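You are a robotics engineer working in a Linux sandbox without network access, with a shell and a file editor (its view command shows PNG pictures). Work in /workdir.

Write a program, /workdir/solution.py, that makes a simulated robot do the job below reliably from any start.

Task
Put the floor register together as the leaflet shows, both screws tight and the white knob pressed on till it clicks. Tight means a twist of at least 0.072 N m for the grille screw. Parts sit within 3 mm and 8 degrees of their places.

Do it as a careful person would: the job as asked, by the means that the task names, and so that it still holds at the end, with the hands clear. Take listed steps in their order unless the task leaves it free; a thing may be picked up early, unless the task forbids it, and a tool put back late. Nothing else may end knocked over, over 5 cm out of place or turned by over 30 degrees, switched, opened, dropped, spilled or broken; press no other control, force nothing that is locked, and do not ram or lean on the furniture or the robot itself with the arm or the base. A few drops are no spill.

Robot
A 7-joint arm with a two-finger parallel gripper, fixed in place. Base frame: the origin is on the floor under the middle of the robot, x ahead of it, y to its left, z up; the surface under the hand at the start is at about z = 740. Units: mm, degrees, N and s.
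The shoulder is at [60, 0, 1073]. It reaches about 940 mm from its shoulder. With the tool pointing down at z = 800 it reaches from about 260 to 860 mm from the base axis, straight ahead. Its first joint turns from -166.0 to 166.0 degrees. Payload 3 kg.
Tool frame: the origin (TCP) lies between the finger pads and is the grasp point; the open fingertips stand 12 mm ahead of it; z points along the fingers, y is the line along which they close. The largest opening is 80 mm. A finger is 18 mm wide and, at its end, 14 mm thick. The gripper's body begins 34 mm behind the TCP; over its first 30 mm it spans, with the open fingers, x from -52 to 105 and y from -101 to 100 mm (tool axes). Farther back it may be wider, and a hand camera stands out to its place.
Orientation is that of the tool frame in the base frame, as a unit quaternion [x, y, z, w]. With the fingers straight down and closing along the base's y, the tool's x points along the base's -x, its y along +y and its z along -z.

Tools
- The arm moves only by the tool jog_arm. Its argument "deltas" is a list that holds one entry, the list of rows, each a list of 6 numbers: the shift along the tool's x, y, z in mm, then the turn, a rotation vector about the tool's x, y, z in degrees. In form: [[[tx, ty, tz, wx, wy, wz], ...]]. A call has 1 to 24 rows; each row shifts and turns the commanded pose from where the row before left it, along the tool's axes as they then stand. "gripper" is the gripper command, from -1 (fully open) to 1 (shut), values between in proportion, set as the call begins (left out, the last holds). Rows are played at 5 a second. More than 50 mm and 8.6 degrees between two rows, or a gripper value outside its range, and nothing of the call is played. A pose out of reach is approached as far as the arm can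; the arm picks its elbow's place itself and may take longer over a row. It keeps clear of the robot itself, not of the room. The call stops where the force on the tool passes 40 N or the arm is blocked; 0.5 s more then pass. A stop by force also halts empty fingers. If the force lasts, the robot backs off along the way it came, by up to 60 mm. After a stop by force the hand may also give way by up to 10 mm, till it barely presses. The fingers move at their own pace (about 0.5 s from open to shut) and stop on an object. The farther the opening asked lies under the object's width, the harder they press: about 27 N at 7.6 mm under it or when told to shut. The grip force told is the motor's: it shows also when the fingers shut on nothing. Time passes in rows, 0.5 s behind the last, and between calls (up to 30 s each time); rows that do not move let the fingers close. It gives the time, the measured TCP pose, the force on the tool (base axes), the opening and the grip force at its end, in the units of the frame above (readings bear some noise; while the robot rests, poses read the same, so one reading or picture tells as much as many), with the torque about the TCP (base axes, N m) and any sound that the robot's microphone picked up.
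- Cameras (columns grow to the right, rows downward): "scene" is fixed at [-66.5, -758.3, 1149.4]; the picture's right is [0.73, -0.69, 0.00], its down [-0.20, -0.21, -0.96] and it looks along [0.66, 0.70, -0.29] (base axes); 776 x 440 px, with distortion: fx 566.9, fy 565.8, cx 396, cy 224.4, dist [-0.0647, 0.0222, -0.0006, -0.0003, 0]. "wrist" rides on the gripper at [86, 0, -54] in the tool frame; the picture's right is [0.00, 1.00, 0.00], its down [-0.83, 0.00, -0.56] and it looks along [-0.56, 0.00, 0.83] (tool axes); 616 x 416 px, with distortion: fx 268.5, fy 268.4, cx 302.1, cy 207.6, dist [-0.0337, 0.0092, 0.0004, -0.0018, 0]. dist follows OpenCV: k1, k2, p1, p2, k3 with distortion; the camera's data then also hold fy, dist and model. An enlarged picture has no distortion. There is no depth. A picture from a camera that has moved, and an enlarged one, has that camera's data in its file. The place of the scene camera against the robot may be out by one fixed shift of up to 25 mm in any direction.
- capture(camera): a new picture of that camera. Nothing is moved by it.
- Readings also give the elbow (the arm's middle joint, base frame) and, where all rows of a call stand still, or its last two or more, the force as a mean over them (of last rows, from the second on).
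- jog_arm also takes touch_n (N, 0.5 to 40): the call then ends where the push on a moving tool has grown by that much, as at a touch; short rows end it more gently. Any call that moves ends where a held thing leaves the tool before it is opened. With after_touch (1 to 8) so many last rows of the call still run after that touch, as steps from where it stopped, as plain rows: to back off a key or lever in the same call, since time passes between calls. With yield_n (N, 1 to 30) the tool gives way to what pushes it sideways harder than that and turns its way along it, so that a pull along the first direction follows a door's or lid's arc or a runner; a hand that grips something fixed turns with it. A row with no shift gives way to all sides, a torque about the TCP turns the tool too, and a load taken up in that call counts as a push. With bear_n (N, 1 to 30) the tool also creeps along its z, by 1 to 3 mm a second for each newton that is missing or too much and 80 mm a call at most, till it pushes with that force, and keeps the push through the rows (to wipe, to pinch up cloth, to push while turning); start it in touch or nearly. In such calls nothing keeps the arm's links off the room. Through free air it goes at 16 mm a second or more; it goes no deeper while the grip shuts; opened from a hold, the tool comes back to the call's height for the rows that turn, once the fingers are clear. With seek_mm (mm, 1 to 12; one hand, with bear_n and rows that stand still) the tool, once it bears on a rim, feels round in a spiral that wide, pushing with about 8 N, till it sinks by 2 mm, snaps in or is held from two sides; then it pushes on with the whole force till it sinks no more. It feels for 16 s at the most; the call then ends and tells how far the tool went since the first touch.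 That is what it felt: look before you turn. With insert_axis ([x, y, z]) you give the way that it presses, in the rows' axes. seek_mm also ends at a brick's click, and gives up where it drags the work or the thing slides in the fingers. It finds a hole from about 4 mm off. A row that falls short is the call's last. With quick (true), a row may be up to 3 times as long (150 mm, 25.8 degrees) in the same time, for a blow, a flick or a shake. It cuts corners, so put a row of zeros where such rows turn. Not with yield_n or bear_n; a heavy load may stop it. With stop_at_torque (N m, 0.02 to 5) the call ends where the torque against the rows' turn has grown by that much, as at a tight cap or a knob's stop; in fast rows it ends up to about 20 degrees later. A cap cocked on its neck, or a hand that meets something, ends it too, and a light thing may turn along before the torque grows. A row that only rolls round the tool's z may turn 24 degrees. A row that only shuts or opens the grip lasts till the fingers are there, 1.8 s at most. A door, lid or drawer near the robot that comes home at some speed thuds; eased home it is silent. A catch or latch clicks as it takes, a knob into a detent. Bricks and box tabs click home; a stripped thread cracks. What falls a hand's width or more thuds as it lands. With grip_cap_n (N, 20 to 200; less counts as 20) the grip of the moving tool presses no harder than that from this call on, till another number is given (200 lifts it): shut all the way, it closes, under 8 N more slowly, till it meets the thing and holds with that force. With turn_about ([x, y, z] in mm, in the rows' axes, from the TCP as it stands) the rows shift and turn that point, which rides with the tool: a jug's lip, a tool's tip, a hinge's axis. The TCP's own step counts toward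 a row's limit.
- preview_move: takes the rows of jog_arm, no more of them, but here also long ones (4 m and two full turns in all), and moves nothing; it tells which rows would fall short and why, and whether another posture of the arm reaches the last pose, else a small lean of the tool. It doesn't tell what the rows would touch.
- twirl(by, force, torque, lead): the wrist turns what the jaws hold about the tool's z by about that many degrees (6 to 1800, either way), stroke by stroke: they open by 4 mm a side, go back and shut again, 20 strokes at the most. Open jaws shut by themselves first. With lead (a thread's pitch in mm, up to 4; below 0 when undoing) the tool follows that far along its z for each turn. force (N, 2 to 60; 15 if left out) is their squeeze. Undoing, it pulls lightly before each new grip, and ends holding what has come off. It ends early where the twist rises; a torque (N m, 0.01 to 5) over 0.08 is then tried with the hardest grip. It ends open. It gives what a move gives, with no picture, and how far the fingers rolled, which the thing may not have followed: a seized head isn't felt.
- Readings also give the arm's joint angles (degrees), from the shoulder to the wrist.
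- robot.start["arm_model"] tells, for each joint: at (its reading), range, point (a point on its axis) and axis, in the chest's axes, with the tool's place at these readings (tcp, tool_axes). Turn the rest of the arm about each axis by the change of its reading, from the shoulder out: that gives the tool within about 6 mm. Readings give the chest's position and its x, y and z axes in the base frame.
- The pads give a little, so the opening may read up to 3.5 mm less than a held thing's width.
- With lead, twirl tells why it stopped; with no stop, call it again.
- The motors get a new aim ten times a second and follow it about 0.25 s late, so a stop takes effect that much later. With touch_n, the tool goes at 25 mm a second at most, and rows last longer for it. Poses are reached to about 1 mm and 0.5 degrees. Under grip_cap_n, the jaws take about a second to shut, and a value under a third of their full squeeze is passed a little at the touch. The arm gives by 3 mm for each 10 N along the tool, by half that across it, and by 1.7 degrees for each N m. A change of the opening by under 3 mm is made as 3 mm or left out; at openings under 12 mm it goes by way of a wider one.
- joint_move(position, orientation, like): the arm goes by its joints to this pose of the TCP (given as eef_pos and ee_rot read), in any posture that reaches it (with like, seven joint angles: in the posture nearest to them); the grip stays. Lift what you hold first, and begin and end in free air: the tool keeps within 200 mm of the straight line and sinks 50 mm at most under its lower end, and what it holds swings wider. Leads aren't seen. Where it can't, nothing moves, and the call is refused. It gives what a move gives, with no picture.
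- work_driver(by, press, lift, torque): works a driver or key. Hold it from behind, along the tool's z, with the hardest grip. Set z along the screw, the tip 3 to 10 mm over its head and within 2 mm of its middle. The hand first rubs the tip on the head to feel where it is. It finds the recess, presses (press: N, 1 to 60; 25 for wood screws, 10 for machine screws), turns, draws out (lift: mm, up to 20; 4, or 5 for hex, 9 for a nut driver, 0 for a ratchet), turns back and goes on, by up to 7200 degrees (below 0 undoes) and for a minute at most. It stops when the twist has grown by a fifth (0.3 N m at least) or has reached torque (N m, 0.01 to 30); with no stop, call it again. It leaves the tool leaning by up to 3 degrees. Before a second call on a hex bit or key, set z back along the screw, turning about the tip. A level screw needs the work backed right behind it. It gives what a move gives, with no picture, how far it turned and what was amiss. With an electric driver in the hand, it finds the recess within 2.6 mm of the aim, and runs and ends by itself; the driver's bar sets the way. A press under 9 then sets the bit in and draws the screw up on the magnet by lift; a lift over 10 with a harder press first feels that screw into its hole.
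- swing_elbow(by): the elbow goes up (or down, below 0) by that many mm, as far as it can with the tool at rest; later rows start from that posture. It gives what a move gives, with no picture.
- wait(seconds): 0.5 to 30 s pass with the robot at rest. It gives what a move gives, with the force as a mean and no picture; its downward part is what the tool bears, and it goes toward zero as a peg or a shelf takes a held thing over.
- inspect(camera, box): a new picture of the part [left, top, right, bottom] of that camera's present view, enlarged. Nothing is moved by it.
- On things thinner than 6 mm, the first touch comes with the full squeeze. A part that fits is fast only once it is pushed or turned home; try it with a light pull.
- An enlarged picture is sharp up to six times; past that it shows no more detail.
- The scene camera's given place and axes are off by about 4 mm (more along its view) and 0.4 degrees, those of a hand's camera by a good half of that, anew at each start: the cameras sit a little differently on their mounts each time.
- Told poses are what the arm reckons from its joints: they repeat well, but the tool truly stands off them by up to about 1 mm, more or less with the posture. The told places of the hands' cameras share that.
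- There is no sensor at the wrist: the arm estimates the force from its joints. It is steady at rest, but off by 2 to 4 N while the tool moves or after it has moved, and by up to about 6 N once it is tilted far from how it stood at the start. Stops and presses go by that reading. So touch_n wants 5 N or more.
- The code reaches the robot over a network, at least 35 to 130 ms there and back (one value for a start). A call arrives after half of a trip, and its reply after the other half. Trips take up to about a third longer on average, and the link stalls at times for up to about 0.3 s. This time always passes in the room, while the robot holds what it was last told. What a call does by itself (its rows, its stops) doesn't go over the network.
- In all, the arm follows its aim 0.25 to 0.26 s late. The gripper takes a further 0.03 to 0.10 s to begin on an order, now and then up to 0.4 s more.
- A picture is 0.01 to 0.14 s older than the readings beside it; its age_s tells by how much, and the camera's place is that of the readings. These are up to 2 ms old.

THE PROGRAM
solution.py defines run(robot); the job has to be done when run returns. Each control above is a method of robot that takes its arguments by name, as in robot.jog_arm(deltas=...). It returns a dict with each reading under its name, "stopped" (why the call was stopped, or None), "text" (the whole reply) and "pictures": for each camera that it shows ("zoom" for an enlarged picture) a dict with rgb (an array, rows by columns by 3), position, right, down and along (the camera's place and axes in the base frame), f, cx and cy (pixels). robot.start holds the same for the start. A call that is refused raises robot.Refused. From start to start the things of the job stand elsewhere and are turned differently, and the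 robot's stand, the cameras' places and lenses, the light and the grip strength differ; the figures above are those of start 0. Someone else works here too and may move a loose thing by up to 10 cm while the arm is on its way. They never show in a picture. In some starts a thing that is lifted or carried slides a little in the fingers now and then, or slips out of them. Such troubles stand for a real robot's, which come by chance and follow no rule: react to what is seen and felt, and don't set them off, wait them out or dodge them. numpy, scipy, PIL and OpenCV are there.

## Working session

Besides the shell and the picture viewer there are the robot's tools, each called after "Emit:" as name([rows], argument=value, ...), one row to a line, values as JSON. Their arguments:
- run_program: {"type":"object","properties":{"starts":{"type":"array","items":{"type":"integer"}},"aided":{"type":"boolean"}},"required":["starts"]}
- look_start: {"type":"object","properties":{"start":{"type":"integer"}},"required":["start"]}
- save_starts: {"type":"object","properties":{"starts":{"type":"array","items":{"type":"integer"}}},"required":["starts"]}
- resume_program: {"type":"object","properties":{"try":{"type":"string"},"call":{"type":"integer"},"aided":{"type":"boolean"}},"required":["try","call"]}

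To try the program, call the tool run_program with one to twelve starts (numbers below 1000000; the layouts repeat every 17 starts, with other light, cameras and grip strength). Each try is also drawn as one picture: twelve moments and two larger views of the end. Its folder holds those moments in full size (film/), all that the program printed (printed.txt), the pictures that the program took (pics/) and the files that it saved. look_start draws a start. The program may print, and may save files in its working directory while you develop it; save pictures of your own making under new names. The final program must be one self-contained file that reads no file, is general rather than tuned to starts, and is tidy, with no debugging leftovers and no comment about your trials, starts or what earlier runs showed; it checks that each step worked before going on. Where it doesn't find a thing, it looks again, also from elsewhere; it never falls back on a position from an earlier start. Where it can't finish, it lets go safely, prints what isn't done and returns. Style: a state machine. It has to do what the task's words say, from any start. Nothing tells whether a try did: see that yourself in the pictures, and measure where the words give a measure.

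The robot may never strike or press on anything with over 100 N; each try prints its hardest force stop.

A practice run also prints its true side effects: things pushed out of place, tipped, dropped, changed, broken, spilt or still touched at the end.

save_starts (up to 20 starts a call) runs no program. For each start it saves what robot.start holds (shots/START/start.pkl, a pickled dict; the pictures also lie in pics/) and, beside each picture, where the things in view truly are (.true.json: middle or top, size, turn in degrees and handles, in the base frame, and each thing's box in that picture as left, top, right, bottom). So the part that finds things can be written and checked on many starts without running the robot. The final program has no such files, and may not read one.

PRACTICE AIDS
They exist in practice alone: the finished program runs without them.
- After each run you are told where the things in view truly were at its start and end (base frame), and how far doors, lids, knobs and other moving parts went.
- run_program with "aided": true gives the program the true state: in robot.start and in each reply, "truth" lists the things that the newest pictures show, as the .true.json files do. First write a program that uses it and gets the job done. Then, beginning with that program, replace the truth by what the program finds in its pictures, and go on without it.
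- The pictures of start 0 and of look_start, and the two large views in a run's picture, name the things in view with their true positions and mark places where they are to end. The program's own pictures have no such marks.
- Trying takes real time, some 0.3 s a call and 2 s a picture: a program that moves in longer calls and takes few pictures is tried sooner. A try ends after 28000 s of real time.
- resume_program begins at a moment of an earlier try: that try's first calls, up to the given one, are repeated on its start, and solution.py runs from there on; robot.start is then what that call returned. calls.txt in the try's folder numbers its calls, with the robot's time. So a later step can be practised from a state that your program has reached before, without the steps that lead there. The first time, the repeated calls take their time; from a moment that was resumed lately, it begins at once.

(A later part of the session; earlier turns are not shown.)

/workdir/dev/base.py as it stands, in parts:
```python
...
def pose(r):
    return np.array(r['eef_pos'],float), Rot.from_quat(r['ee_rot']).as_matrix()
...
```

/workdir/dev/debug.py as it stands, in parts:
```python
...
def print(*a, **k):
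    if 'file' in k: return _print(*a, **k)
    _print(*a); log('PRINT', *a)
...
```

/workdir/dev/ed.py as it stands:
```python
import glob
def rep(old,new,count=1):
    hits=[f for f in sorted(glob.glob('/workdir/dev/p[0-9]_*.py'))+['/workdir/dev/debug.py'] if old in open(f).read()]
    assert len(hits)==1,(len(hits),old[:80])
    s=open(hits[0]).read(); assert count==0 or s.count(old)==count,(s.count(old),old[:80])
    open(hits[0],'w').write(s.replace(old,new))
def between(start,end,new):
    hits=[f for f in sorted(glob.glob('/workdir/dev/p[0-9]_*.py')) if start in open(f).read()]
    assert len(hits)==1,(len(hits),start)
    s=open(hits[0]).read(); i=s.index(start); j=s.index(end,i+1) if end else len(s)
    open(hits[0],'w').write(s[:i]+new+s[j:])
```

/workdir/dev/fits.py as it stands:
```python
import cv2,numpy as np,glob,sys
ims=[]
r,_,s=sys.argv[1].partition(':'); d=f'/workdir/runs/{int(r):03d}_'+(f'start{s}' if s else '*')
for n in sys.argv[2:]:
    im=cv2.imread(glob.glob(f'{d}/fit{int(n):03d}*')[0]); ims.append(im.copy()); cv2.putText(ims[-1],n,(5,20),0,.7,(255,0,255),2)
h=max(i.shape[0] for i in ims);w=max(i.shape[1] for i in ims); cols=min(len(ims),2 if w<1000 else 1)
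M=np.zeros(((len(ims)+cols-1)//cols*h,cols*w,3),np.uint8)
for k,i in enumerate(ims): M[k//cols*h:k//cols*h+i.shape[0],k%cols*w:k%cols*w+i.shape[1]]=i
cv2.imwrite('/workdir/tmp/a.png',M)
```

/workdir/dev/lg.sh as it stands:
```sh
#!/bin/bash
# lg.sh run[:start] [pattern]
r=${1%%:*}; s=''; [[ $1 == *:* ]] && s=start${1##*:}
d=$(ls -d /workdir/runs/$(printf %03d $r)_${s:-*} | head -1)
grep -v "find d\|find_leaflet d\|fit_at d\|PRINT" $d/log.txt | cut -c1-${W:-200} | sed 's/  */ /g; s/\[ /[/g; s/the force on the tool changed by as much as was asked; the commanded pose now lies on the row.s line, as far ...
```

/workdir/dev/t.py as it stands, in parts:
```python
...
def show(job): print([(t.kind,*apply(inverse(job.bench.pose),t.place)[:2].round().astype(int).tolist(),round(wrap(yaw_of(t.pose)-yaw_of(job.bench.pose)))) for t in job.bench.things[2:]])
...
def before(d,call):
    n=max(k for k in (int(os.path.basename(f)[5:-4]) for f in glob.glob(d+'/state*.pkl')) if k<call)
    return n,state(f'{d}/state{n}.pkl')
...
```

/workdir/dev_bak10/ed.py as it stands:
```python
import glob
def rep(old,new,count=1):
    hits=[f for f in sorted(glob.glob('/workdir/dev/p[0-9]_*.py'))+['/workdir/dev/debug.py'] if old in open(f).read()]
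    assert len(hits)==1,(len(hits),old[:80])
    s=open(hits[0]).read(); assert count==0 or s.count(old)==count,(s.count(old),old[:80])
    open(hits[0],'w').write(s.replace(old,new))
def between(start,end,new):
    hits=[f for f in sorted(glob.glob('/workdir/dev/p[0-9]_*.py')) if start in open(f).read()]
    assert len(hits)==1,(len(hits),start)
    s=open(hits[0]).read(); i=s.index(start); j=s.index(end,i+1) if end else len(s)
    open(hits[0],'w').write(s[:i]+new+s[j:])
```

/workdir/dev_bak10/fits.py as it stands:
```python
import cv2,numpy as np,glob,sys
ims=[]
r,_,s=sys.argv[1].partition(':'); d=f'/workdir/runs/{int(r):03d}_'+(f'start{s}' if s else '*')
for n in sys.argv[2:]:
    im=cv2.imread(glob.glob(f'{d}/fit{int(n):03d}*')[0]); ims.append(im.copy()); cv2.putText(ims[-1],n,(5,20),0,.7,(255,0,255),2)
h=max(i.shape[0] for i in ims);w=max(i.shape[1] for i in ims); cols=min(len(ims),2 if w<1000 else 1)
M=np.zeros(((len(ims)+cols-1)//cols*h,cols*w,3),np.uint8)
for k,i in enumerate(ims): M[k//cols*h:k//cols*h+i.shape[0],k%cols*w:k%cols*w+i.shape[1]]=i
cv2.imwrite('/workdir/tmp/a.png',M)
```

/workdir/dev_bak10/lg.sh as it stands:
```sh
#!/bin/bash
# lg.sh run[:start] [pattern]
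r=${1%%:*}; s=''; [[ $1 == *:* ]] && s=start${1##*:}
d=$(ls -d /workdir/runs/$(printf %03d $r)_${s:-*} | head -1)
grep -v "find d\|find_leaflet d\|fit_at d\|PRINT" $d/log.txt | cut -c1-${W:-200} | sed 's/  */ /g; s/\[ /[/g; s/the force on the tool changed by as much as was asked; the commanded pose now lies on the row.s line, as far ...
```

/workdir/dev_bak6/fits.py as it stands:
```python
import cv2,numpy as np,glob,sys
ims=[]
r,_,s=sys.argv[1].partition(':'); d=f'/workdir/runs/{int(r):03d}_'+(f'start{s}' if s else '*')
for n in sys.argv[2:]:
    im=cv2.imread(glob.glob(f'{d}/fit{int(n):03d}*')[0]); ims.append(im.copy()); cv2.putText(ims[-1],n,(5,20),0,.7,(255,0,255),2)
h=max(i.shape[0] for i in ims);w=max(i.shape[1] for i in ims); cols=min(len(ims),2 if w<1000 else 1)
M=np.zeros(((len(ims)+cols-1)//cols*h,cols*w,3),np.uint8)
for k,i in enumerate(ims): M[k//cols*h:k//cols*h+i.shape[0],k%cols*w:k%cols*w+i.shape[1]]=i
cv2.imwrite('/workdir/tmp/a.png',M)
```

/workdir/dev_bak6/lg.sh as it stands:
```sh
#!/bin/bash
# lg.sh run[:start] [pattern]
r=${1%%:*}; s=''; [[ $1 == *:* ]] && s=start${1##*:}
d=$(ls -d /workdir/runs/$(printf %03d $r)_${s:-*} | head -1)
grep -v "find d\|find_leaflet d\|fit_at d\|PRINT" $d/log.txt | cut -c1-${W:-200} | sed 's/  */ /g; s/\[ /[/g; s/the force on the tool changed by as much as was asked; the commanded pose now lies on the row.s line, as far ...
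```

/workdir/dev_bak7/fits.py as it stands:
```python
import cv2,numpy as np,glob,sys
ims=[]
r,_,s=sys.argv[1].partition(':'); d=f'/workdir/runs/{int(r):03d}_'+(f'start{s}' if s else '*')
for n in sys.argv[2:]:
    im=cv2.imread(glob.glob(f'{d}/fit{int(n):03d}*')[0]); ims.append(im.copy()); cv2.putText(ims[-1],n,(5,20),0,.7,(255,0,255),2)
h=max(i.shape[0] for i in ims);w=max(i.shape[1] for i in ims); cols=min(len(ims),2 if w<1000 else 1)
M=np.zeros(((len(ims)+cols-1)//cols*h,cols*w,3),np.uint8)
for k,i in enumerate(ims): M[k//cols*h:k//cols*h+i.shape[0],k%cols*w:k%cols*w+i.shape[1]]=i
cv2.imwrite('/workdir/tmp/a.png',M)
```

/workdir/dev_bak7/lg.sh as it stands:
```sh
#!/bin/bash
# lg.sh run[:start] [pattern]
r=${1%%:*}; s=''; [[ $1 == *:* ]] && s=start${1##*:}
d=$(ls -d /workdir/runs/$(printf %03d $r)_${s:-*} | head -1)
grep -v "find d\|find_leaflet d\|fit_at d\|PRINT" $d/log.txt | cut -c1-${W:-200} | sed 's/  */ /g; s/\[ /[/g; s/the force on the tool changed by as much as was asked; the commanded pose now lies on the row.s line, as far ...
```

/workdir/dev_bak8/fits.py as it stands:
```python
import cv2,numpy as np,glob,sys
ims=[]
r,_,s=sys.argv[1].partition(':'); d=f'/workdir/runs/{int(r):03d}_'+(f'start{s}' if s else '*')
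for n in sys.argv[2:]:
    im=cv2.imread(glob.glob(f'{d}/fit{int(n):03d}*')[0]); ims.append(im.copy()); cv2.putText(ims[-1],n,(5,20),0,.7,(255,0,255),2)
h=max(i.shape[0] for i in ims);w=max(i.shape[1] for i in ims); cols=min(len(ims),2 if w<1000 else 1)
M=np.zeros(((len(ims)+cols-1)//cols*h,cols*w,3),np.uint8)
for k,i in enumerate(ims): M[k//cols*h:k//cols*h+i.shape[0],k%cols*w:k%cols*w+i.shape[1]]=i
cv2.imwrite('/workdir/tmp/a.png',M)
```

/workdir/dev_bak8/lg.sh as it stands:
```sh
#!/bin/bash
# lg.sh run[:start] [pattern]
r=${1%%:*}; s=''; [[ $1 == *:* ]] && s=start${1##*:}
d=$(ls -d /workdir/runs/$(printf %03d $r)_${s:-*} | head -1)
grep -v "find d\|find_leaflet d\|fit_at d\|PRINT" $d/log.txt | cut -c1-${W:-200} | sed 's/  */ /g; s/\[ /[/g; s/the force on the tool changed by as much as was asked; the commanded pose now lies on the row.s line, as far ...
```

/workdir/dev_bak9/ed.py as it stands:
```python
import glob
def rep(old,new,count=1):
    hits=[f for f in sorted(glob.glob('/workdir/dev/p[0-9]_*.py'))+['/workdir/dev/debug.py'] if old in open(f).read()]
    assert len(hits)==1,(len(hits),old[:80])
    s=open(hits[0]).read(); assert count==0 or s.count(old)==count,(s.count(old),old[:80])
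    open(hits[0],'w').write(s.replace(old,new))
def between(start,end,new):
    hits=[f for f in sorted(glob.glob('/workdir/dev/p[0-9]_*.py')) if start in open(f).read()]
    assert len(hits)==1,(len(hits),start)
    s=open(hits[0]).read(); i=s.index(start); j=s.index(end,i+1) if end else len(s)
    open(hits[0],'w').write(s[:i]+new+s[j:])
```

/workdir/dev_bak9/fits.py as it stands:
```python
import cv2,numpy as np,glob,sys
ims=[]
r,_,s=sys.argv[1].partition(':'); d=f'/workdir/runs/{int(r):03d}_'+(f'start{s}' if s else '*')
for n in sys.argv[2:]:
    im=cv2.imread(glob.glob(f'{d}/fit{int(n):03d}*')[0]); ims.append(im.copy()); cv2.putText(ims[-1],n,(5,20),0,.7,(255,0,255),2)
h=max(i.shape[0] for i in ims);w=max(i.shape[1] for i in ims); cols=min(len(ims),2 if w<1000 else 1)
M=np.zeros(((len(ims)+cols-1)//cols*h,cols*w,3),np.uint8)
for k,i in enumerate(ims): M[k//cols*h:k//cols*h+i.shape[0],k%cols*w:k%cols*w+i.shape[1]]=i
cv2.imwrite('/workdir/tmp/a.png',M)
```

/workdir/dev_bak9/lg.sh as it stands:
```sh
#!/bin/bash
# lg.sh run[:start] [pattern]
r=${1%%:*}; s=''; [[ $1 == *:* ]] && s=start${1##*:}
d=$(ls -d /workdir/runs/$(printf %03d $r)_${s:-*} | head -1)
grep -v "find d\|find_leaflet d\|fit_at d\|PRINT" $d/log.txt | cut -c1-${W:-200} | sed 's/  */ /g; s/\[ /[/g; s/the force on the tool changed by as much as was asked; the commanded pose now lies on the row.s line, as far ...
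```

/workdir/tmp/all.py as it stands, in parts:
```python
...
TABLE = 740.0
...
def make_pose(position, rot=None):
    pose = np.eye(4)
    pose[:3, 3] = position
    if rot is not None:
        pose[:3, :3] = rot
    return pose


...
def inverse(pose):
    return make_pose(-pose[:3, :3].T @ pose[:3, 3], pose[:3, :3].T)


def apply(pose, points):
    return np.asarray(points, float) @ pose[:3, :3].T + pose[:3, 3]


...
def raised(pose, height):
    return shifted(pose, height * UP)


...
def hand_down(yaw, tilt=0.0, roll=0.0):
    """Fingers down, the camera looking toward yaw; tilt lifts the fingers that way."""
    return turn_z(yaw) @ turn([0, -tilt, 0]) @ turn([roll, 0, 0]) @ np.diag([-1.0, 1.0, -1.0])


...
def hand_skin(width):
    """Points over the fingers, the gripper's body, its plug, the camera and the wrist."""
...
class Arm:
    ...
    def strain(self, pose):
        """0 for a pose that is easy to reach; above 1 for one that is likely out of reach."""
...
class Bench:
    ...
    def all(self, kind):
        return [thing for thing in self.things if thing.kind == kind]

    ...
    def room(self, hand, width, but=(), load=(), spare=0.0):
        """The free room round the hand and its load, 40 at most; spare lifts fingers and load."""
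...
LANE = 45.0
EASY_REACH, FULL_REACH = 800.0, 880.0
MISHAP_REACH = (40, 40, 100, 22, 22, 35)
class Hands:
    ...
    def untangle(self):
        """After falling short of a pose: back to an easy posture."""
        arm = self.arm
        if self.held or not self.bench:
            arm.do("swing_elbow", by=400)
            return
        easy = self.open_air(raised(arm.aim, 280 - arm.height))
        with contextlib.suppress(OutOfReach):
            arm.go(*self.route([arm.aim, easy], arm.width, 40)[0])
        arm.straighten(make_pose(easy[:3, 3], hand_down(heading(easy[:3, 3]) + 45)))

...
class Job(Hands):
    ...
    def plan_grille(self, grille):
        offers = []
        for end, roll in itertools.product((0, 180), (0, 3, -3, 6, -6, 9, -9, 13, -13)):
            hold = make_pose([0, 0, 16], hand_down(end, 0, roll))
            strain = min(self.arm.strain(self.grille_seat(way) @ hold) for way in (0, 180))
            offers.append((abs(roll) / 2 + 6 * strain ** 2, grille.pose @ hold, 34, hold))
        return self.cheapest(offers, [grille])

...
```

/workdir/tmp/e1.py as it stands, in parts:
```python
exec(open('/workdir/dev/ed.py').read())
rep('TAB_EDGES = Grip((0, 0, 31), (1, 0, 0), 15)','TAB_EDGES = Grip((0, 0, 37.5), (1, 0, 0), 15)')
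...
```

View /workdir/runs/067_start222/film.png

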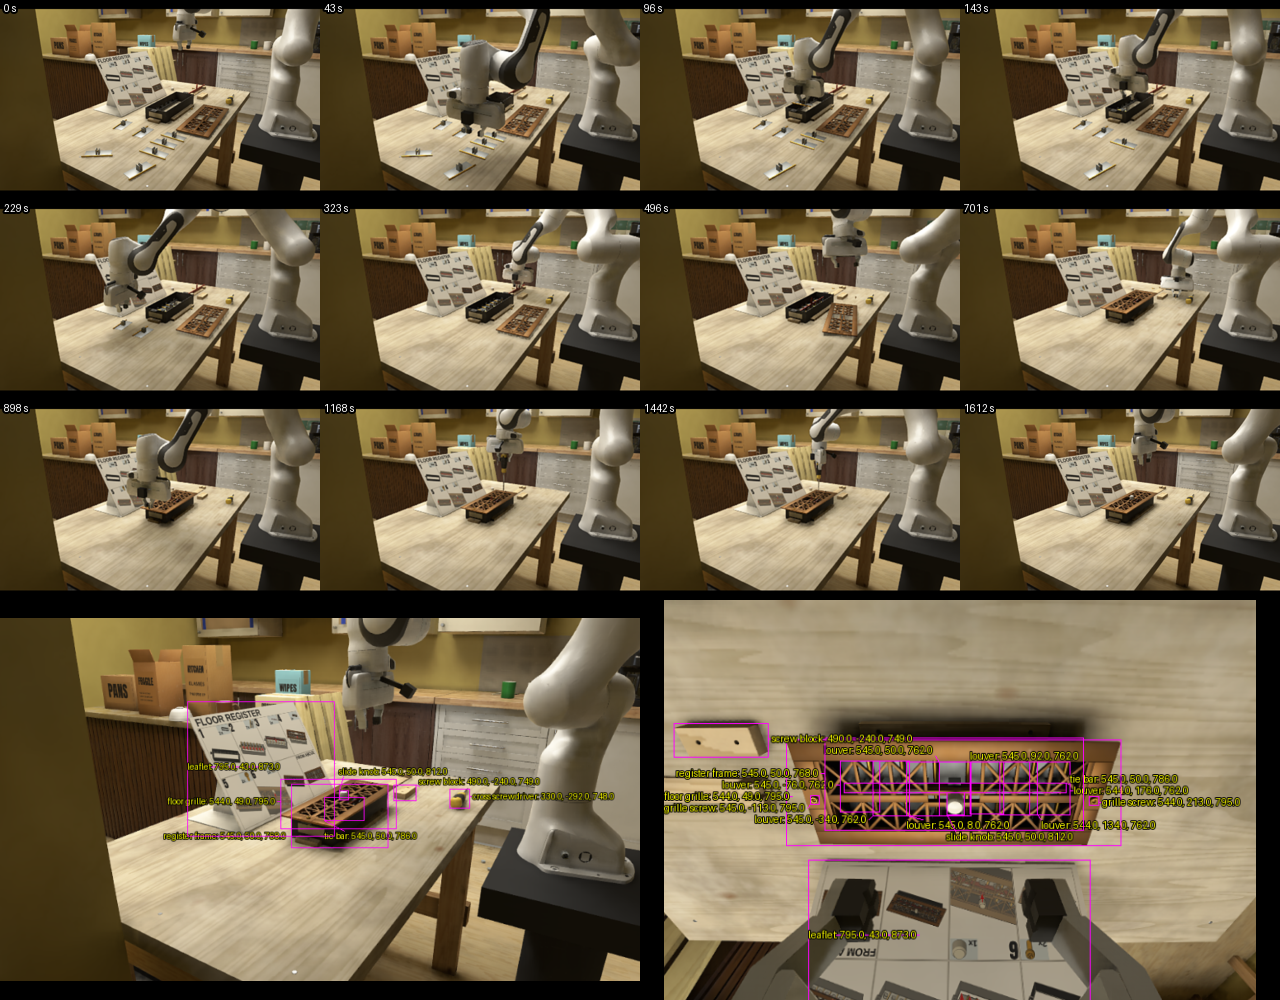

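```bash
cd /workdir && W=230 dev/lg.sh 67:226 | awk -F'[][ ]' '($2>=330 && $2<=350) || ($2>=440 && $2<=461)' | cut -c1-220; echo; W=230 dev/lg.sh 67:231 | awk -F'[][ ]' '($2>=297 && $2<=400)' | grep -v "fit#.*genexpr" | cut -c1-200 | head -60
```

```text
[341 511s] fit#86 LOUVER fit_long[0.58, 0.57, 0.53, 0.52, 0.5] d [0.83 1.74 1.43 0.58 0.91 0.44] score 0.58 n 195 at [606.97 213.48 745.6 ] -0.2
[341 511s] fit#87 LOUVER fit_long[0.61, 0.59, 0.59, 0.58, 0.58] d [0.04 0.6 0.12 -2.48 -0.33 -1.23] score 0.61 n 185 at [606.99 207.97 745.82] -1.4
[341 511s] fit#88 LOUVER fit_long[0.61, 0.61, 0.6, 0.59, 0.59] d [0.05 -1.3 -0.17 -1.2 0.12 -0.78] score 0.61 n 176 at [606.86 200.55 746.1 ] -2.2
[341 511s] SEARCH louver [0. 0. 0.] -> (array([-50.48, -36.87, 6.1 ]), 'x', array([0.04, 1. , -0.01]), 'z', array([-0.08, 0.01, 1. ])) []
[341 511s] STEP take_stray
[345 529s] feel [-0. -0. -34.] False h 39.1 aim [1.68 0.66 -1.59] F [0.2, 1.4, 1.7]
[347 531s] settle 2 miss [0.02 -0.23 0. -0.11 0.13 0.05] aim [1.48 0.34 -1.55] j [20. 37. -2. 109. 13. 46. 10.]
[348 534s] jog_arm {'touch_n': 6} -> stopped in row 10: touch [607.8 201.9 770.2] F [-0.8 0.1 2.7]
[348 534s] feel [0. 0. -14.] True h 30.2 aim [0. 0. 0.] F [-0.8, 0.1, 2.7]
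[348 534s] TROUBLE take_stray something is in the way of the louver
[350 538s] STEP find_stray
[446 679s] fit#99 LOUVER fit_long[0.95, 0.91, 0.87, 0.83, 0.82] d [7.89 -7.94 -5.9 -6.55 -4.99 -4.54] score 0.95 n 184 at [790.72 437.21 740.59] 51.1
[446 679s] fit#100 LOUVER fit_long[0.96, 0.95, 0.95, 0.95, 0.95] d [0.88 -6.23 -0.95 -1.8 -0.52 -1.36] score 0.96 n 182 at [791.38 437.9 739.71] 49.8
[446 679s] SEARCH louver [-50.48 -36.87 6.1 ] -> (array([-287.8 , 147.68, -0.29]), 'x', array([-0.76, 0.64, 0.09]), 'z', array([0.07, -0.05, 1. ])) []
[446 679s] STEP take_stray
[448 679s] travel [(2, -14), (0, -35)]
[453 700s] feel [-0. -0. -34.] False h 36.2 aim [3.1 0.01 -0.47] F [-1.4, 1.7, -2.3]
[455 703s] settle 2 miss [0.32 0.04 0.21 0.23 -0.07 -0.2 ] aim [3.47 0.2 -0.07] j [40. 75. -10. 51. -53. 38. -77.]
[456 705s] feel [0. 0. -14.] False h 25.1 aim [2.58 0.4 -0.49] F [-0.3, 1.7, -2.8]
[457 707s] grip 0 -> 0.0 18.7
[458 708s] grip 32.0 -> 32.0 0.1
[458 708s] TROUBLE take_stray the fingers missed the louver
[460 712s] STEP find_stray

[297 458s] fit#75 SCREW fit_screw[0.99, 0.98, 0.98, 0.98] d [0.66 -0.78 3.29 0. 18.87 6.08] score 0.99 n 313 at [649.32 -241.59 744.07] -158.9
[297 458s] locate [343.25 97.37 6. ] -> (array([341.13, 104.32, 4.07]), array([-0.92, -0.35, -0.17]))
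[297 458s] STEP take_grille
[301 464s] fit#76 GRILLE_RIM refit d [0.5 -1.75 -0.49 0. 0. 0.02] score 1.00 n 310 at [397.68 86.7 739.51] -89.9
[305 470s] fit#77 GRILLE refit d [-0.07 -0.23 -0.86 0. 0. 0.01] score 0.81 n 827 at [397.45 86.77 738.65] -89.8
[307 475s] feel [-0. -0. -57.86] False h 17.1 aim [0.73 -0.83 -0.43] F [0.3, 0.5, 2.8]
[310 478s] settle 3 miss [0.83 -0.23 2.2 0.56 -0.01 0.01] aim [0.83 -0.23 2.2 ] j [29. 22. -17. 164. -18. -14. -59.]
[311 479s] jog_arm {'gripper': 1.0} -> stopped in row 1: the force on the tool passed its limit at 77 N (the readings are from after the stop); the commanded pose is now the measured one [396.1 87.2 7
[311 479s] grip 0 -> 28.8 0.0
[312 481s] grip 33.9 -> 33.8 0.0
[312 481s] TROUBLE take_grille the fingers missed the grille
[314 485s] STEP find_stray
[338 514s] fit#78 GRILLE fit_long[0.69, 0.69, 0.69, 0.69, 0.69] d [-6.22 7.06 -21.66 11.08 0.43 -2.01] score 0.69 n 2182 at [397.93 86.03 739.78] -90.3
[338 514s] SEARCH grille [13.24 -148.16 -1.35] -> (array([13.97, -147.67, -0.22]), 'x', array([1. , -0. , -0.01]), 'z', array([0.01, -0.02, 1. ])) []
[338 514s] STEP check_bar
[342 543s] fit#79 BAR_BACK bar_seated d [-0.56 0.06 -0.51 -0. -0.24 -0.07] score 0.78 n 205 at [545.69 100.29 758.49] -90.2
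[342 543s] STEP clear_screws
[342 543s] STEP take_grille
[346 547s] fit#80 GRILLE_RIM refit d [-0.14 0.22 -0.34 0. 0. 0.1 ] score 0.99 n 299 at [398.15 86.17 739.66] -90.2
[350 553s] fit#81 GRILLE refit d [0.12 -0.75 -1.05 0. 0. -0.01] score 0.82 n 834 at [397.4 86.05 738.6 ] -90.2
[352 558s] jog_arm {'touch_n': 10} -> stopped in row 12: touch [397.7 86.4 757.2] F [0.2 1.1 2.4] w
[352 558s] feel [-0. -0. -58.05] True h 17.2 aim [0. 0. 0.] F [0.2, 1.1, 2.4]
[352 558s] TROUBLE take_grille something is in the way of the grille
[354 562s] STEP find_stray
[378 592s] fit#82 GRILLE fit_long[0.63, 0.63, 0.63, 0.63, 0.63] d [-6.44 5.34 -21.61 11.49 0.91 -1.36] score 0.63 n 2184 at [397.88 85.9 740.45] -90.2
[378 592s] fit#83 GRILLE fit_long[0.64, 0.64, 0.64, 0.63, 0.4] d [-0.01 -0.01 -0.67 -0.06 -0.17 -0.01] score 0.64 n 2183 at [397.89 85.92 739.78] -90.3
[378 592s] SEARCH grille [13.95 -148.21 -1.4 ] -> (array([14.09, -147.72, -0.22]), 'x', array([1., -0., -0.]), 'z', array([0. , -0.02, 1. ])) []
[378 592s] STEP check_bar
[382 621s] fit#84 BAR_BACK bar_seated d [-0.72 0.07 -0.18 -0. -0.27 -0.12] score 0.79 n 206 at [545.7 100.45 758.82] -90.2
[382 621s] STEP clear_screws
[382 621s] STEP take_grille
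[386 625s] fit#85 GRILLE_RIM refit d [-0.28 0.02 -0.3 0. 0. 0.11] score 1.00 n 299 at [397.91 86.2 739.7 ] -90.2
[390 632s] fit#86 GRILLE refit d [0.28 -0.39 -1.2 0. 0. -0.03] score 0.81 n 833 at [397.52 85.91 738.5 ] -90.2
[392 636s] feel [-0. -0. -58.2] False h 17.7 aim [0.78 -0.38 0.27] F [1.3, 0.0, 0.6]
[393 638s] jog_arm {'touch_n': 12} -> stopped in row 3: touch [396.4 86.2 757.3] F [0.2 -1.2 2.5]
[394 639s] grip 0 -> 22.6 29.1
[395 642s] STEP seat_grille
[400 648s] fit#87 ? check_hold[0.48, 0.46, 0.4, 0.36] d [1.17 -0.25 -0.53 -2.43 -0.03 -0.32] score 0.48 n 636 at [545.87 98.69 817.91] -90.4
[400 648s] held grille [1.69 0.25 19.19] x [57.3 0.32 -0.13] y [0.32 -57.25 2.43]
```

```bash
cd /workdir && cat > tmp/c.py <<'E'
exec(open('/workdir/dev/t.py').read())
n,job=before('/workdir/runs/067_start231',299); print(n); show(job)
B=inverse(job.bench.pose); g=job.bench.all('grille')[0]
for roll in (0,3,-3,6,-6,9,-9,13,-13):
  for end in (0,180):
    h=g.pose@make_pose([0,0,16],hand_down(end,0,roll)); print(end,roll,round(job.bench.room(h,34,[g]),1),round(job.arm.strain(h),2),end=' | ')
  print()
p=job.plan_grille(g); print(p[0],(B@p[1]))
E
python3 tmp/c.py; grep -n "^ *31[01]\b\|^31[01]" runs/067_start231/calls.txt | cut -c1-300; for s in 221 222 223 224 225 227 228 229 230 232; do echo $s $(W=200 dev/lg.sh 67:$s | grep -A12 "STEP take_grille" | grep "GRILLE refit\|feel\|settle\|grip 0" | head -4| sed 's/.*score/score/; s/aim.*//' | cut -c1-70); done
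```

```text
297
[('leaflet', 84, 112, 1), ('grille', 13, -146, 0), ('driver', 317, -125, -30), ('knob', 351, 208, 0), ('block', 290, -55, 0), ('fitted louver', 126, 0, 0), ('fitted louver', 84, 0, 0), ('fitted louver', -126, 0, 0), ('fitted louver', -84, 0, 0), ('fitted louver', -42, 0, 0), ('fitted louver', 0, 0, 0), ('fitted louver', 42, 0, 0), ('stand', 389, 21, 9), ('tie bar', 0, 0, 0), ('screw', 460, 108, 133), ('screw', 341, 104, -69)]
0 0 -2.1 0.72 | 180 0 -2.1 0.19 | 
0 3 -0.2 0.72 | 180 3 -2.4 0.09 | 
0 -3 -2.4 0.72 | 180 -3 -0.2 0.29 | 
0 6 4.0 0.72 | 180 6 -1.6 0 | 
0 -6 -1.6 0.72 | 180 -6 4.0 0.37 | 
0 9 9.2 0.72 | 180 9 -1.8 0 | 
0 -9 -1.8 0.72 | 180 -9 9.2 0.45 | 
0 13 15.9 0.72 | 180 13 -3.0 0 | 
0 -13 -3.0 0.72 | 180 -13 15.9 0.53 | 
6.1676314432829065 [[   1.      0.     -0.     12.8 ]
 [   0.     -0.99    0.16 -146.18]
 [   0.     -0.16   -0.99   16.  ]
 [   0.      0.      0.      1.  ]]
310:310 478.4 s jog_arm
311:311 479.3 s jog_arm
221 score 0.85 n 879 at [429.74 13.25 739.29] -82.3 [330 525s] feel [-0. -0. -57.62] False h 17.1 [333 529s] settle 3 miss [0.31 -0.4 -0.18 -0.22 -0.42 0.38] [334 530s] grip 0 -> 21.8 28.0
222 score 0.74 n 900 at [354.31 72.18 738.54] -87.7 [307 467s] feel [-0. -0. -57.45] False h 16.0 [309 470s] settle 2 miss [0.2 -0.49 -0.23 -0.08 -0.08 -0.06] [310 471s] grip 0 -> 21.8 42.3
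223 score 0.83 n 897 at [371.85 134.91 738.93] -85.5 [394 607s] feel [-0. -0. -57.57] False h 18.6 [396 609s] settle 2 miss [-0.51 -0.09 -0.33 -0.08 0.08 -0.24] [397 610s] grip 0 -> 21.8 29.8
224 score 0.84 n 907 at [271.76 -256.45 739.11] -127.6 [299 492s] feel [-0. -0. -57.73] False h 19.2 [301 494s] settle 2 miss [0.5 0.08 0.48 -0.1 0.21 0.17] [302 496s] grip 0 -> 21.9 29.9
225 score 0.72 n 896 at [415.81 13.05 738.14] 84.5 [328 500s] feel [-0. -0. -58.23] False h 19.3 [330 502s] settle 2 miss [-0.32 0.33 0.26 0.15 -0.17 -0.15] [331 503s] grip 0 -> 21.8 34.8
227 score 0.87 n 918 at [378.81 59.94 739.04] -83.7 [406 617s] feel [-0. -0. -57.51] False h 18.9 [407 618s] settle 1 miss [-0.18 0.2 0.26 -0.18 0.31 0.02] [408 620s] grip 0 -> 21.8 29.1
228 score 0.68 n 902 at [400.91 282. 737.99] 130.4 [412 632s] feel [-0. -0. -58.16] False h 18.0 [414 635s] settle 2 miss [0.2 -0.24 -0.08 0.02 0.11 -0.18] [415 636s] grip 0 -> 21.8 41.1
229 score 0.78 n 895 at [374.08 5.26 738.48] 88.3 [270 429s] feel [-0. -0. -57.14] False h 18.0 [272 431s] settle 2 miss [-0.27 -0.07 0.12 -0.24 0.08 0.06] [273 433s] grip 0 -> 21.8 28.2
230 score 0.85 n 885 at [380.18 1.88 739.18] -90.3 [438 668s] feel [-0. -0. -57.1] False h 18.0 [439 670s] settle 1 miss [-0.12 0.39 -0.38 0.24 0.08 -0. ] [440 671s] grip 0 -> 21.8 26.6
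232 score 0.81 n 900 at [350.42 -184.83 738.86] 38.5 [330 515s] feel [-0. -0. -57.47] False h 18.1 [332 517s] settle 2 miss [-0.49 -0.05 0.24 -0.15 0.07 -0.11] [333 519s] grip 0 -> 21.8 27.1
```

```bash
cd /workdir && python3 dev/fits.py 67:231 76 77; ls runs/067_start231/film | head -20
```

```text
00_0s.png
01_40s.png
02_94s.png
03_144s.png
04_232s.png
05_321s.png
06_497s.png
07_722s.png
08_923s.png
09_1127s.png
10_1440s.png
11_1619s.png
```

View /workdir/tmp/a.png

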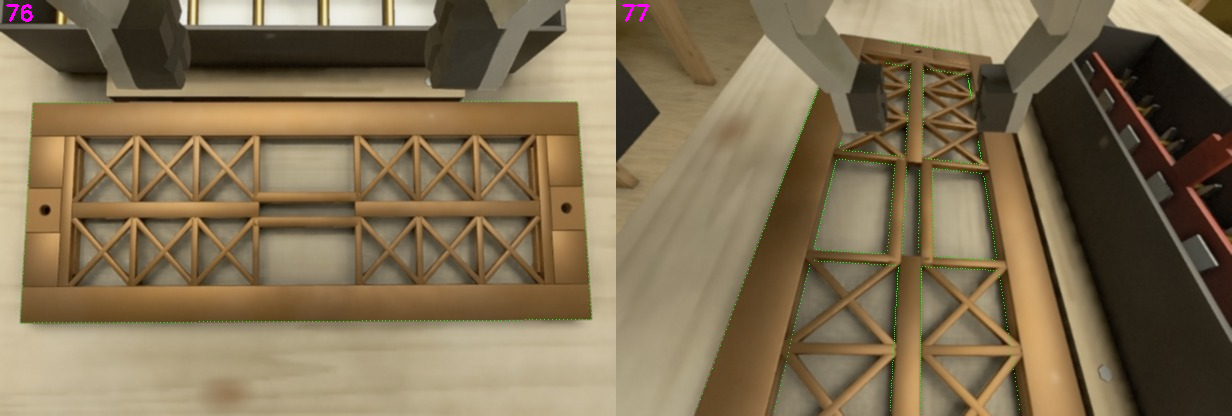

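```bash
cd /workdir && python3 - <<'E'
exec(open('/workdir/dev/ed.py').read())
rep('EASY_REACH, FULL_REACH = 800.0, 880.0','EASY_REACH, FULL_REACH = 800.0, 960.0')
rep('''        arm = self.arm
        above = arm.aim[2, 3] - grasp[2, 3]
''','''        arm = self.arm
        grasp = raised(grasp, max(0, TABLE + 1 - apply(grasp, hand_skin(round(arm.width)))[:, 2].min()))
        above = arm.aim[2, 3] - grasp[2, 3]
''')
rep('''grille.pose @ hold, 34, hold))''','''grille.pose @ hold, 30 if roll else 34, hold))''')
E
W=200 dev/lg.sh 67:230 | awk '/STEP take_bar/{p=1} /STEP take_grille/{p=0} p' | grep -v "jog_arm\|settle" | cut -c1-170 | head -70
```

```text
[200 320s] STEP take_bar
[204 325s] fit#69 BAR refit d [-1.27 0.22 0. 1.54 -0. -0. ] score 0.82 n 379 at [676.59 -344.53 745. ] -75.7
[208 331s] fit#70 BAR refit d [0. -1.31 0. -2.2 -0. -0.01] score 0.86 n 283 at [675.33 -344.86 744.96] -75.7
[210 335s] feel [-0. -0. -57.02] False h 43.6 aim [-0.09 -0.3 -1.37] F [0.4, 0.3, 1.3]
[214 340s] grip 0 -> 4.0 26.3
[215 343s] STEP seat_bar
[221 354s] fit#71 BAR lower_bar d [0. 0.09 0. -0.01 0. 0.26] score 0.67 n 165 at [545.65 1.04 782.46] 90.3
[221 354s] fit#72 FRAME_RIM refit_frame d [0. -0.26 -0.36 -0. 0.09 0.04] score 0.84 n 128 at [545.06 0.41 739.64] -90.0
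[227 363s] feel [-0. -0. -22.] True h 68.2 aim [0. 0. 0.] F [0.8, 0.5, 1.5]
[230 366s] fit#73 BAR lower_bar d [0. 0.1 -0. -0.01 -0. -0.07] score 0.58 n 167 at [545.4 -0.51 782.46] 89.9
[230 366s] fit#74 FRAME_RIM refit_frame d [0. -0.55 -0.11 -0. 0.11 0.05] score 0.88 n 127 at [544.77 0.41 739.89] -90.0
[236 374s] feel [-0. -0. -22.] True h 68.3 aim [0. 0. 0.] F [0.1, -0.2, 1.9]
[239 377s] fit#75 BAR lower_bar d [0. -0.12 -0. 0.01 -0. 0.06] score 0.57 n 169 at [545.38 0.34 782.46] 89.9
[239 377s] fit#76 FRAME_RIM refit_frame d [0. -0.3 -0.12 -0. 0.09 0.03] score 0.91 n 128 at [545.02 0.41 739.88] -90.1
[242 382s] feel [-0. -0. -22.] True h 68.2 aim [0. 0. 0.] F [0.8, 0.8, 0.1]
[245 384s] fit#77 BAR lower_bar d [0. -0.08 0. 0.01 -0. 0.04] score 0.65 n 163 at [546.16 1.04 782.66] 89.6
[245 384s] fit#78 FRAME_RIM refit_frame d [0. -0.03 -0.06 0. 0.08 0.04] score 0.91 n 128 at [545.29 0.41 739.94] -90.0
[248 389s] feel [-0. -0. -22.] True h 68.0 aim [0. 0. 0.] F [1.8, 0.4, 0.5]
[251 392s] fit#79 BAR lower_bar d [0. 0.11 0. -0.01 0. -0.07] score 0.60 n 164 at [543.88 0.08 782.86] 89.6
[251 392s] fit#80 FRAME_RIM refit_frame d [0. -0.37 -0.29 -0. 0.07 0.04] score 1.00 n 128 at [544.94 0.41 739.71] -90.0
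[255 398s] feel [-0. -0. -22.] True h 68.1 aim [0. 0. 0.] F [-3.1, -1.3, 1.5]
[258 400s] fit#81 BAR lower_bar d [0. 0. 0. -0. 0. -0.03] score 0.55 n 169 at [546.6 0.8 782.57] 89.5
[258 400s] fit#82 FRAME_RIM refit_frame d [0. -0.37 -0.14 0. 0.08 0.03] score 0.84 n 127 at [544.95 0.41 739.86] -90.1
[263 407s] feel [-0. -0. -22.] True h 68.2 aim [0. 0. 0.] F [1.5, -0.5, 1.4]
[263 407s] TROUBLE seat_bar the tie bar does not go down onto the pins
[265 411s] STEP seat_bar
[270 416s] fit#83 BAR lower_bar d [0. -0.03 -0. 0. 0. 0.06] score 0.62 n 160 at [543.66 0.74 783.17] 89.9
[270 416s] fit#84 FRAME_RIM refit_frame d [0. -0.42 0.15 0. 0.09 0.01] score 0.95 n 128 at [544.9 0.41 740.15] -90.1
[274 422s] feel [-0. -0. -22.] True h 68.2 aim [0. 0. 0.] F [0.2, 0.7, -0.3]
[277 424s] fit#85 BAR lower_bar d [0. -0.08 0. 0.01 0. 0.06] score 0.55 n 164 at [545.15 0.74 782.87] 89.8
[277 424s] fit#86 FRAME_RIM refit_frame d [-0. -0.23 0.13 0. 0.07 0.03] score 0.90 n 128 at [545.09 0.41 740.13] -90.0
[279 428s] feel [-0. -0. -22.] True h 68.2 aim [0. 0. 0.] F [-0.5, 0.0, 1.3]
[282 430s] fit#87 BAR lower_bar d [-0. 0.11 0. -0.01 -0. -0.01] score 0.61 n 158 at [544.3 0.49 782.86] 89.8
[282 430s] fit#88 FRAME_RIM refit_frame d [0. -0.39 -0.04 -0. 0.07 0.02] score 0.98 n 128 at [544.92 0.41 739.96] -90.1
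[286 437s] feel [-0. -0. -22.] True h 68.1 aim [0. 0. 0.] F [-0.8, 0.0, 0.0]
[289 439s] fit#89 BAR lower_bar d [0. -0.02 0. 0. 0. -0.09] score 0.60 n 160 at [545.5 0.3 782.97] 90.1
[289 439s] fit#90 FRAME_RIM refit_frame d [0. -0.36 -0.17 -0. 0.07 0.01] score 0.85 n 127 at [544.96 0.41 739.83] -90.1
[293 445s] feel [-0. -0. -22.] True h 67.9 aim [0. 0. 0.] F [3.3, 1.0, 0.1]
[296 448s] fit#91 BAR lower_bar d [0. -0.19 0. 0.02 0. 0.12] score 0.56 n 164 at [543.74 0.43 783.26] 89.7
[296 448s] fit#92 FRAME_RIM refit_frame d [0. -0.23 -0.1 -0. 0.08 0.02] score 1.00 n 129 at [545.09 0.41 739.9 ] -90.1
[300 454s] feel [-0. -0. -22.] True h 68.2 aim [0. 0. 0.] F [-4.7, -0.4, 2.2]
[303 457s] fit#93 BAR lower_bar d [0. 0.18 -0. -0.02 -0. -0.06] score 0.60 n 165 at [546.99 0.14 782.96] 89.6
[303 457s] fit#94 FRAME_RIM refit_frame d [0. -0.2 -0.13 -0. 0.08 -0. ] score 0.91 n 127 at [545.12 0.41 739.87] -90.1
[307 463s] feel [-0. -0. -22.] True h 68.1 aim [0. 0. 0.] F [1.8, 0.5, 1.0]
[307 463s] TROUBLE seat_bar the tie bar does not go down onto the pins
[313 476s] feel [-0. -0. -17.] True h 55.6 aim [0. 0. 0.] F [-0.4, 0.8, 0.5]
[314 478s] grip 16.0 -> 15.8 0.0
[316 481s] STEP find_stray
[340 513s] fit#95 BAR_BACK fit_long[0.96, 0.96, 0.95, 0.95, 0.95] d [8.19 -1.75 -10.8 -2.93 0.97 -0.03] score 0.96 n 396 at [673.39 -344.21 745.46] 103.9
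[340 513s] fit#96 BAR_BACK fit_long[0.96, 0.96, 0.96, 0.96, 0.95] d [8.23 -0.04 -0.08 -0.07 0. -0. ] score 0.97 n 394 at [673.45 -344.25 745.38] 103.9
[340 513s] fit#97 BAR_BACK fit_long[0.96, 0.96, 0.96, 0.96, 0.96] d [8.28 -0.01 -0. -0.01 -0. 0. ] score 0.97 n 394 at [673.45 -344.24 745.38] 103.9
[340 513s] SEARCH tie bar [345.16 128.62 18.96] -> (array([344.46, 128.64, 5.38]), 'x', array([-0.97, -0.24, 0. ]), 'z', array([0.02, -0.05, 1. ])) []
[340 513s] STEP check_louvers
[344 525s] fit#98 LOUVER shown d [0.78 -0.89 0. 0. 0. 0.05] score 0.76 n 168 at [544.61 125.63 752. ] -90.0
[344 525s] fit#99 LOUVER shown d [0.81 -0.8 0. 0. 0. 0.05] score 0.87 n 167 at [544.64 83.6 752. ] -90.0
[344 525s] fit#100 LOUVER shown d [0.76 -0.83 0. 0. 0. 0.18] score 0.83 n 167 at [544.55 41.65 752. ] -89.9
[344 525s] fit#101 LOUVER shown d [0.61 -1.03 0. 0. 0. -0.1 ] score 0.72 n 166 at [544.28 -0.2 752. ] -90.2
[344 525s] fit#102 LOUVER shown d [0.46 -1.08 0. 0. 0. -0.19] score 0.62 n 166 at [544.18 -42.05 752. ] -90.3
[344 525s] fit#103 LOUVER shown d [0.33 -0.94 0. 0. 0. -0.46] score 0.59 n 165 at [544.25 -83.92 752. ] -90.5
[344 525s] fit#104 LOUVER shown d [-0.38 -0.96 0. 0. 0. -0.33] score 0.62 n 165 at [544.17 -125.22 752. ] -90.4
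[344 525s] STEP take_bar
[348 530s] fit#105 BAR refit d [0.08 -0.76 0. -0.94 0. 0.03] score 0.79 n 375 at [674.17 -343.99 745.04] 103.9
[352 536s] fit#106 BAR refit d [0. 1.58 -0. 0.98 -0. 0.02] score 0.79 n 279 at [672.64 -344.36 744.93] 103.9
[354 540s] feel [-0. -0. -57.02] False h 44.7 aim [-0.32 -0.12 -0.23] F [1.1, 0.0, 0.5]
[356 543s] grip 0 -> 4.0 26.3
[357 546s] STEP seat_bar
[362 554s] fit#107 BAR lower_bar d [0. 0.36 0. -0.04 0. 0.39] score 0.66 n 160 at [544.14 -0.75 780.83] 90.5
[362 554s] fit#108 FRAME_RIM refit_frame d [0. -0.72 -0.2 -0. 0.09 0.01] score 0.86 n 128 at [544.59 0.41 739.8 ] -90.1
[365 560s] feel [-0. -0. -22.] True h 55.6 aim [0. 0. 0.] F [-0.5, -0.5, 1.2]
[366 562s] grip 24 -> 24.1 0.0
```

```bash
cd /workdir && W=200 dev/lg.sh 67:223 | grep -B9 -A6 "TROUBLE seat_louver" | grep -v "jog_arm\|settle" | cut -c1-170 | head -40; for s in 222 232; do W=200 dev/lg.sh 67:$s | grep -B8 -A16 "tip is not in sight" | grep -v "jog_arm\|settle" | cut -c1-170; echo; done
```

```text
[77 126s] feel [-0. -0. -41.] True h 69.2 aim [0. 0. 0.] F [-1.6, -1.8, 5.2]
[80 129s] fit#41 ? check_hold[0.88, 0.38, 0.36, 0.06] d [-2. -0.18 3.65 0.44 -0. -0.02] score 0.88 n 267 at [543.8 68.15 805.43] -90.0
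[80 129s] held louver [10.58 -1.33 11.97] x [-56.74 -0.14 8.01] y [-0.51 57.24 -2.62]
[80 129s] fit#42 FRAME_RIM refit_frame d [0. 0.68 0.17 -0. 0. -0.04] score 0.94 n 53 at [545.72 150.87 740.17] -90.1
[86 138s] feel [-0. -0. -41.] True h 49.5 aim [0. 0. 0.] F [-2.8, -3.1, 5.0]
[89 140s] fit#43 ? check_hold[0.07, 0.07, 0.04, 0.04] d [-1.2 -0.08 -3.17 -2.72 -0. 0.04] score 0.07 n 248 at [543.56 69.02 797.48] -89.5
[89 140s] TROUBLE seat_louver the louver does not sit in the fingers as it should
[91 144s] STEP seat_louver
[96 148s] fit#44 ? check_hold[0.04, 0.02, 0.02, 0.02] d [-2.53 -0.03 -1.95 -1.55 -0. 0.02] score 0.04 n 257 at [544.72 69.3 800.76] -90.1
[96 148s] TROUBLE seat_louver the louver does not sit in the fingers as it should
[102 162s] feel [-0. -0. -17.] True h 31.7 aim [0. 0. 0.] F [0.2, 1.2, 1.6]
[103 164s] grip 23.4 -> 23.5 0.1
[105 167s] STEP find_stray
[129 194s] fit#45 LOUVER fit_long[0.75, 0.73, 0.72, 0.72, 0.62] d [0.86 -0.4 3.88 -0.27 -11.26 -0.25] score 0.76 n 635 at [678.52 535.78 756.84] -82.8
[129 194s] fit#46 LOUVER fit_long[0.75, 0.74, 0.73, 0.72, 0.72] d [2.53 -0.72 -0.91 1.22 -40.89 3.28] score 0.77 n 635 at [678.53 535.85 756.78] -82.8
[574 1216s] work_driver {'by': 1800, 'press': 10, 'lift': 4, 'torque': 0.15} -> the bit has left its recess [544.9 -107.3 1004.1] F [1.6 -1.8 -1.1] w 24.1 ... torque: [0.
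[574 1216s] tip height [-4.36 5.44 2.46]
[576 1219s] STEP align_driver
[579 1229s] feel [-0. -0. -55.] True h 200.4 aim [0. 0. 0.] F [1.3, -2.0, -0.1]
[580 1230s] feel [-0. -0. -55.] True h 200.4 aim [0. 0. 0.] F [1.1, -2.0, 0.1]
[583 1233s] fit#103 BIT measure_bit[0.1, 0.1, 0.07, 0.06, 0.03] d [0. 0.54 -0.03 0. 0. 0. ] score 0.10 n 31 at [649.2 -222.76 784.68] -103.9
[583 1233s] TROUBLE align_driver the driver's tip is not in sight
[585 1236s] grip 36.1 -> 36.1 0.1
[586 1239s] STEP find_stray
[610 1267s] fit#104 DRIVER_CAPS fit_long[0.88, 0.39] d [3.37 0.65 -4.68 2.23 -0.02 -2.34] score 0.88 n 305 at [750.61 -364.95 756.12] 116.8
[610 1267s] fit#105 DRIVER_CAPS fit_long[0.88, 0.88, 0.88, 0.87, 0.87] d [3.02 -0.04 -0.04 -2.72 -0.05 -0.01] score 0.88 n 307 at [750.64 -364.94 756.08] 116.8
[610 1267s] fit#106 DRIVER_CAPS fit_long[0.88, 0.88, 0.88, 0.88, 0.88] d [3.02 0.03 0.01 2.23 0.05 0.02] score 0.88 n 305 at [750.62 -364.96 756.09] 116.8
[610 1267s] SEARCH driver [274.79 101.23 223.09] -> (array([415.5 , 206.38, 16.09]), 'x', array([-0.89, -0.45, -0.06]), 'z', array([-0.07, -0. , 1. ])) []
[610 1267s] STEP take_stray
[614 1273s] feel [-0. -0. -34.] False h 31.8 aim [-0.17 -0.19 0.29] F [1.0, -0.2, 0.2]
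[616 1277s] feel [0. 0. -14.] False h 17.6 aim [-0.44 -0.54 0.09] F [0.3, -0.5, 0.4]
[617 1278s] grip 0 -> 32.8 42.2
[618 1281s] STEP lay_stray
[622 1290s] feel [-0. -0. -17.] False h 27.0 aim [1.1 0.43 -0.39] F [1.3, -1.1, -1.3]
[623 1293s] feel [-0. -0. -16.] True h 17.7 aim [0. 0. 0.] F [1.2, -0.7, 0.3]
[624 1294s] grip 44.8 -> 44.8 0.0

[601 1352s] work_driver {'by': 1800, 'press': 10, 'lift': 4, 'torque': 0.15} -> it turns freely and follows no thread [607.3 -159. 980.5] F [-0.2 -0.8 -0.8] w 31.6 ... to
[601 1352s] tip height [-6.19 -7.38 4.62]
[603 1356s] STEP align_driver
[606 1366s] feel [-0. -0. -55.] True h 175.2 aim [0. 0. 0.] F [0.3, -1.4, 0.6]
[607 1367s] feel [-0. -0. -55.] True h 175.2 aim [0. 0. 0.] F [0.6, -2.0, 1.1]
[610 1370s] fit#108 BIT measure_bit[0.31, 0.31, 0.31, 0.31, 0.31] d [0. 3.04 -0.33 0. 0. 0. ] score 0.31 n 32 at [701.82 -83.72 784.7 ] -37.3
[610 1370s] TROUBLE align_driver the driver's tip is not in sight
[616 1387s] feel [-0. -0. -33.] False h 129.5 aim [-0.03 3.87 1.81] F [1.4, -0.3, 3.3]
[618 1397s] feel [-0. -0. -20.] True h 15.1 aim [0. 0. 0.] F [0.8, -1.4, -1.6]
[619 1398s] grip 44 -> 43.9 0.1
[621 1401s] STEP find_stray
[645 1431s] fit#109 DRIVER_CAPS fit_long[0.89, -0.02] d [-0.48 2.26 -4.93 1.25 -0.83 -0.64] score 0.89 n 322 at [194.51 -393.36 756.73] -142.9
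[645 1431s] SEARCH driver [291.37 -133. 18.02] -> (array([291.08, -129.1 , 16.73]), 'x', array([0.99, -0.14, -0.06]), 'z', array([0.06, -0.03, 1. ])) []
[645 1431s] STEP take_driver
[649 1437s] fit#110 DRIVER_CAPS refit d [-0.56 0.25 0. -0. -0. -0.52] score 0.69 n 99 at [195.11 -393.22 756.22] -143.4
[654 1447s] feel [-0. -0. -57.] False h 19.9 aim [-0.34 0.03 0.77] F [1.0, -1.2, -0.6]
[658 1452s] grip 0 -> 33.0 26.9
[659 1454s] STEP align_driver
[663 1466s] feel [-0. -0. -33.] True h 164.2 aim [0. 0. 0.] F [-0.1, -3.1, -0.7]
```

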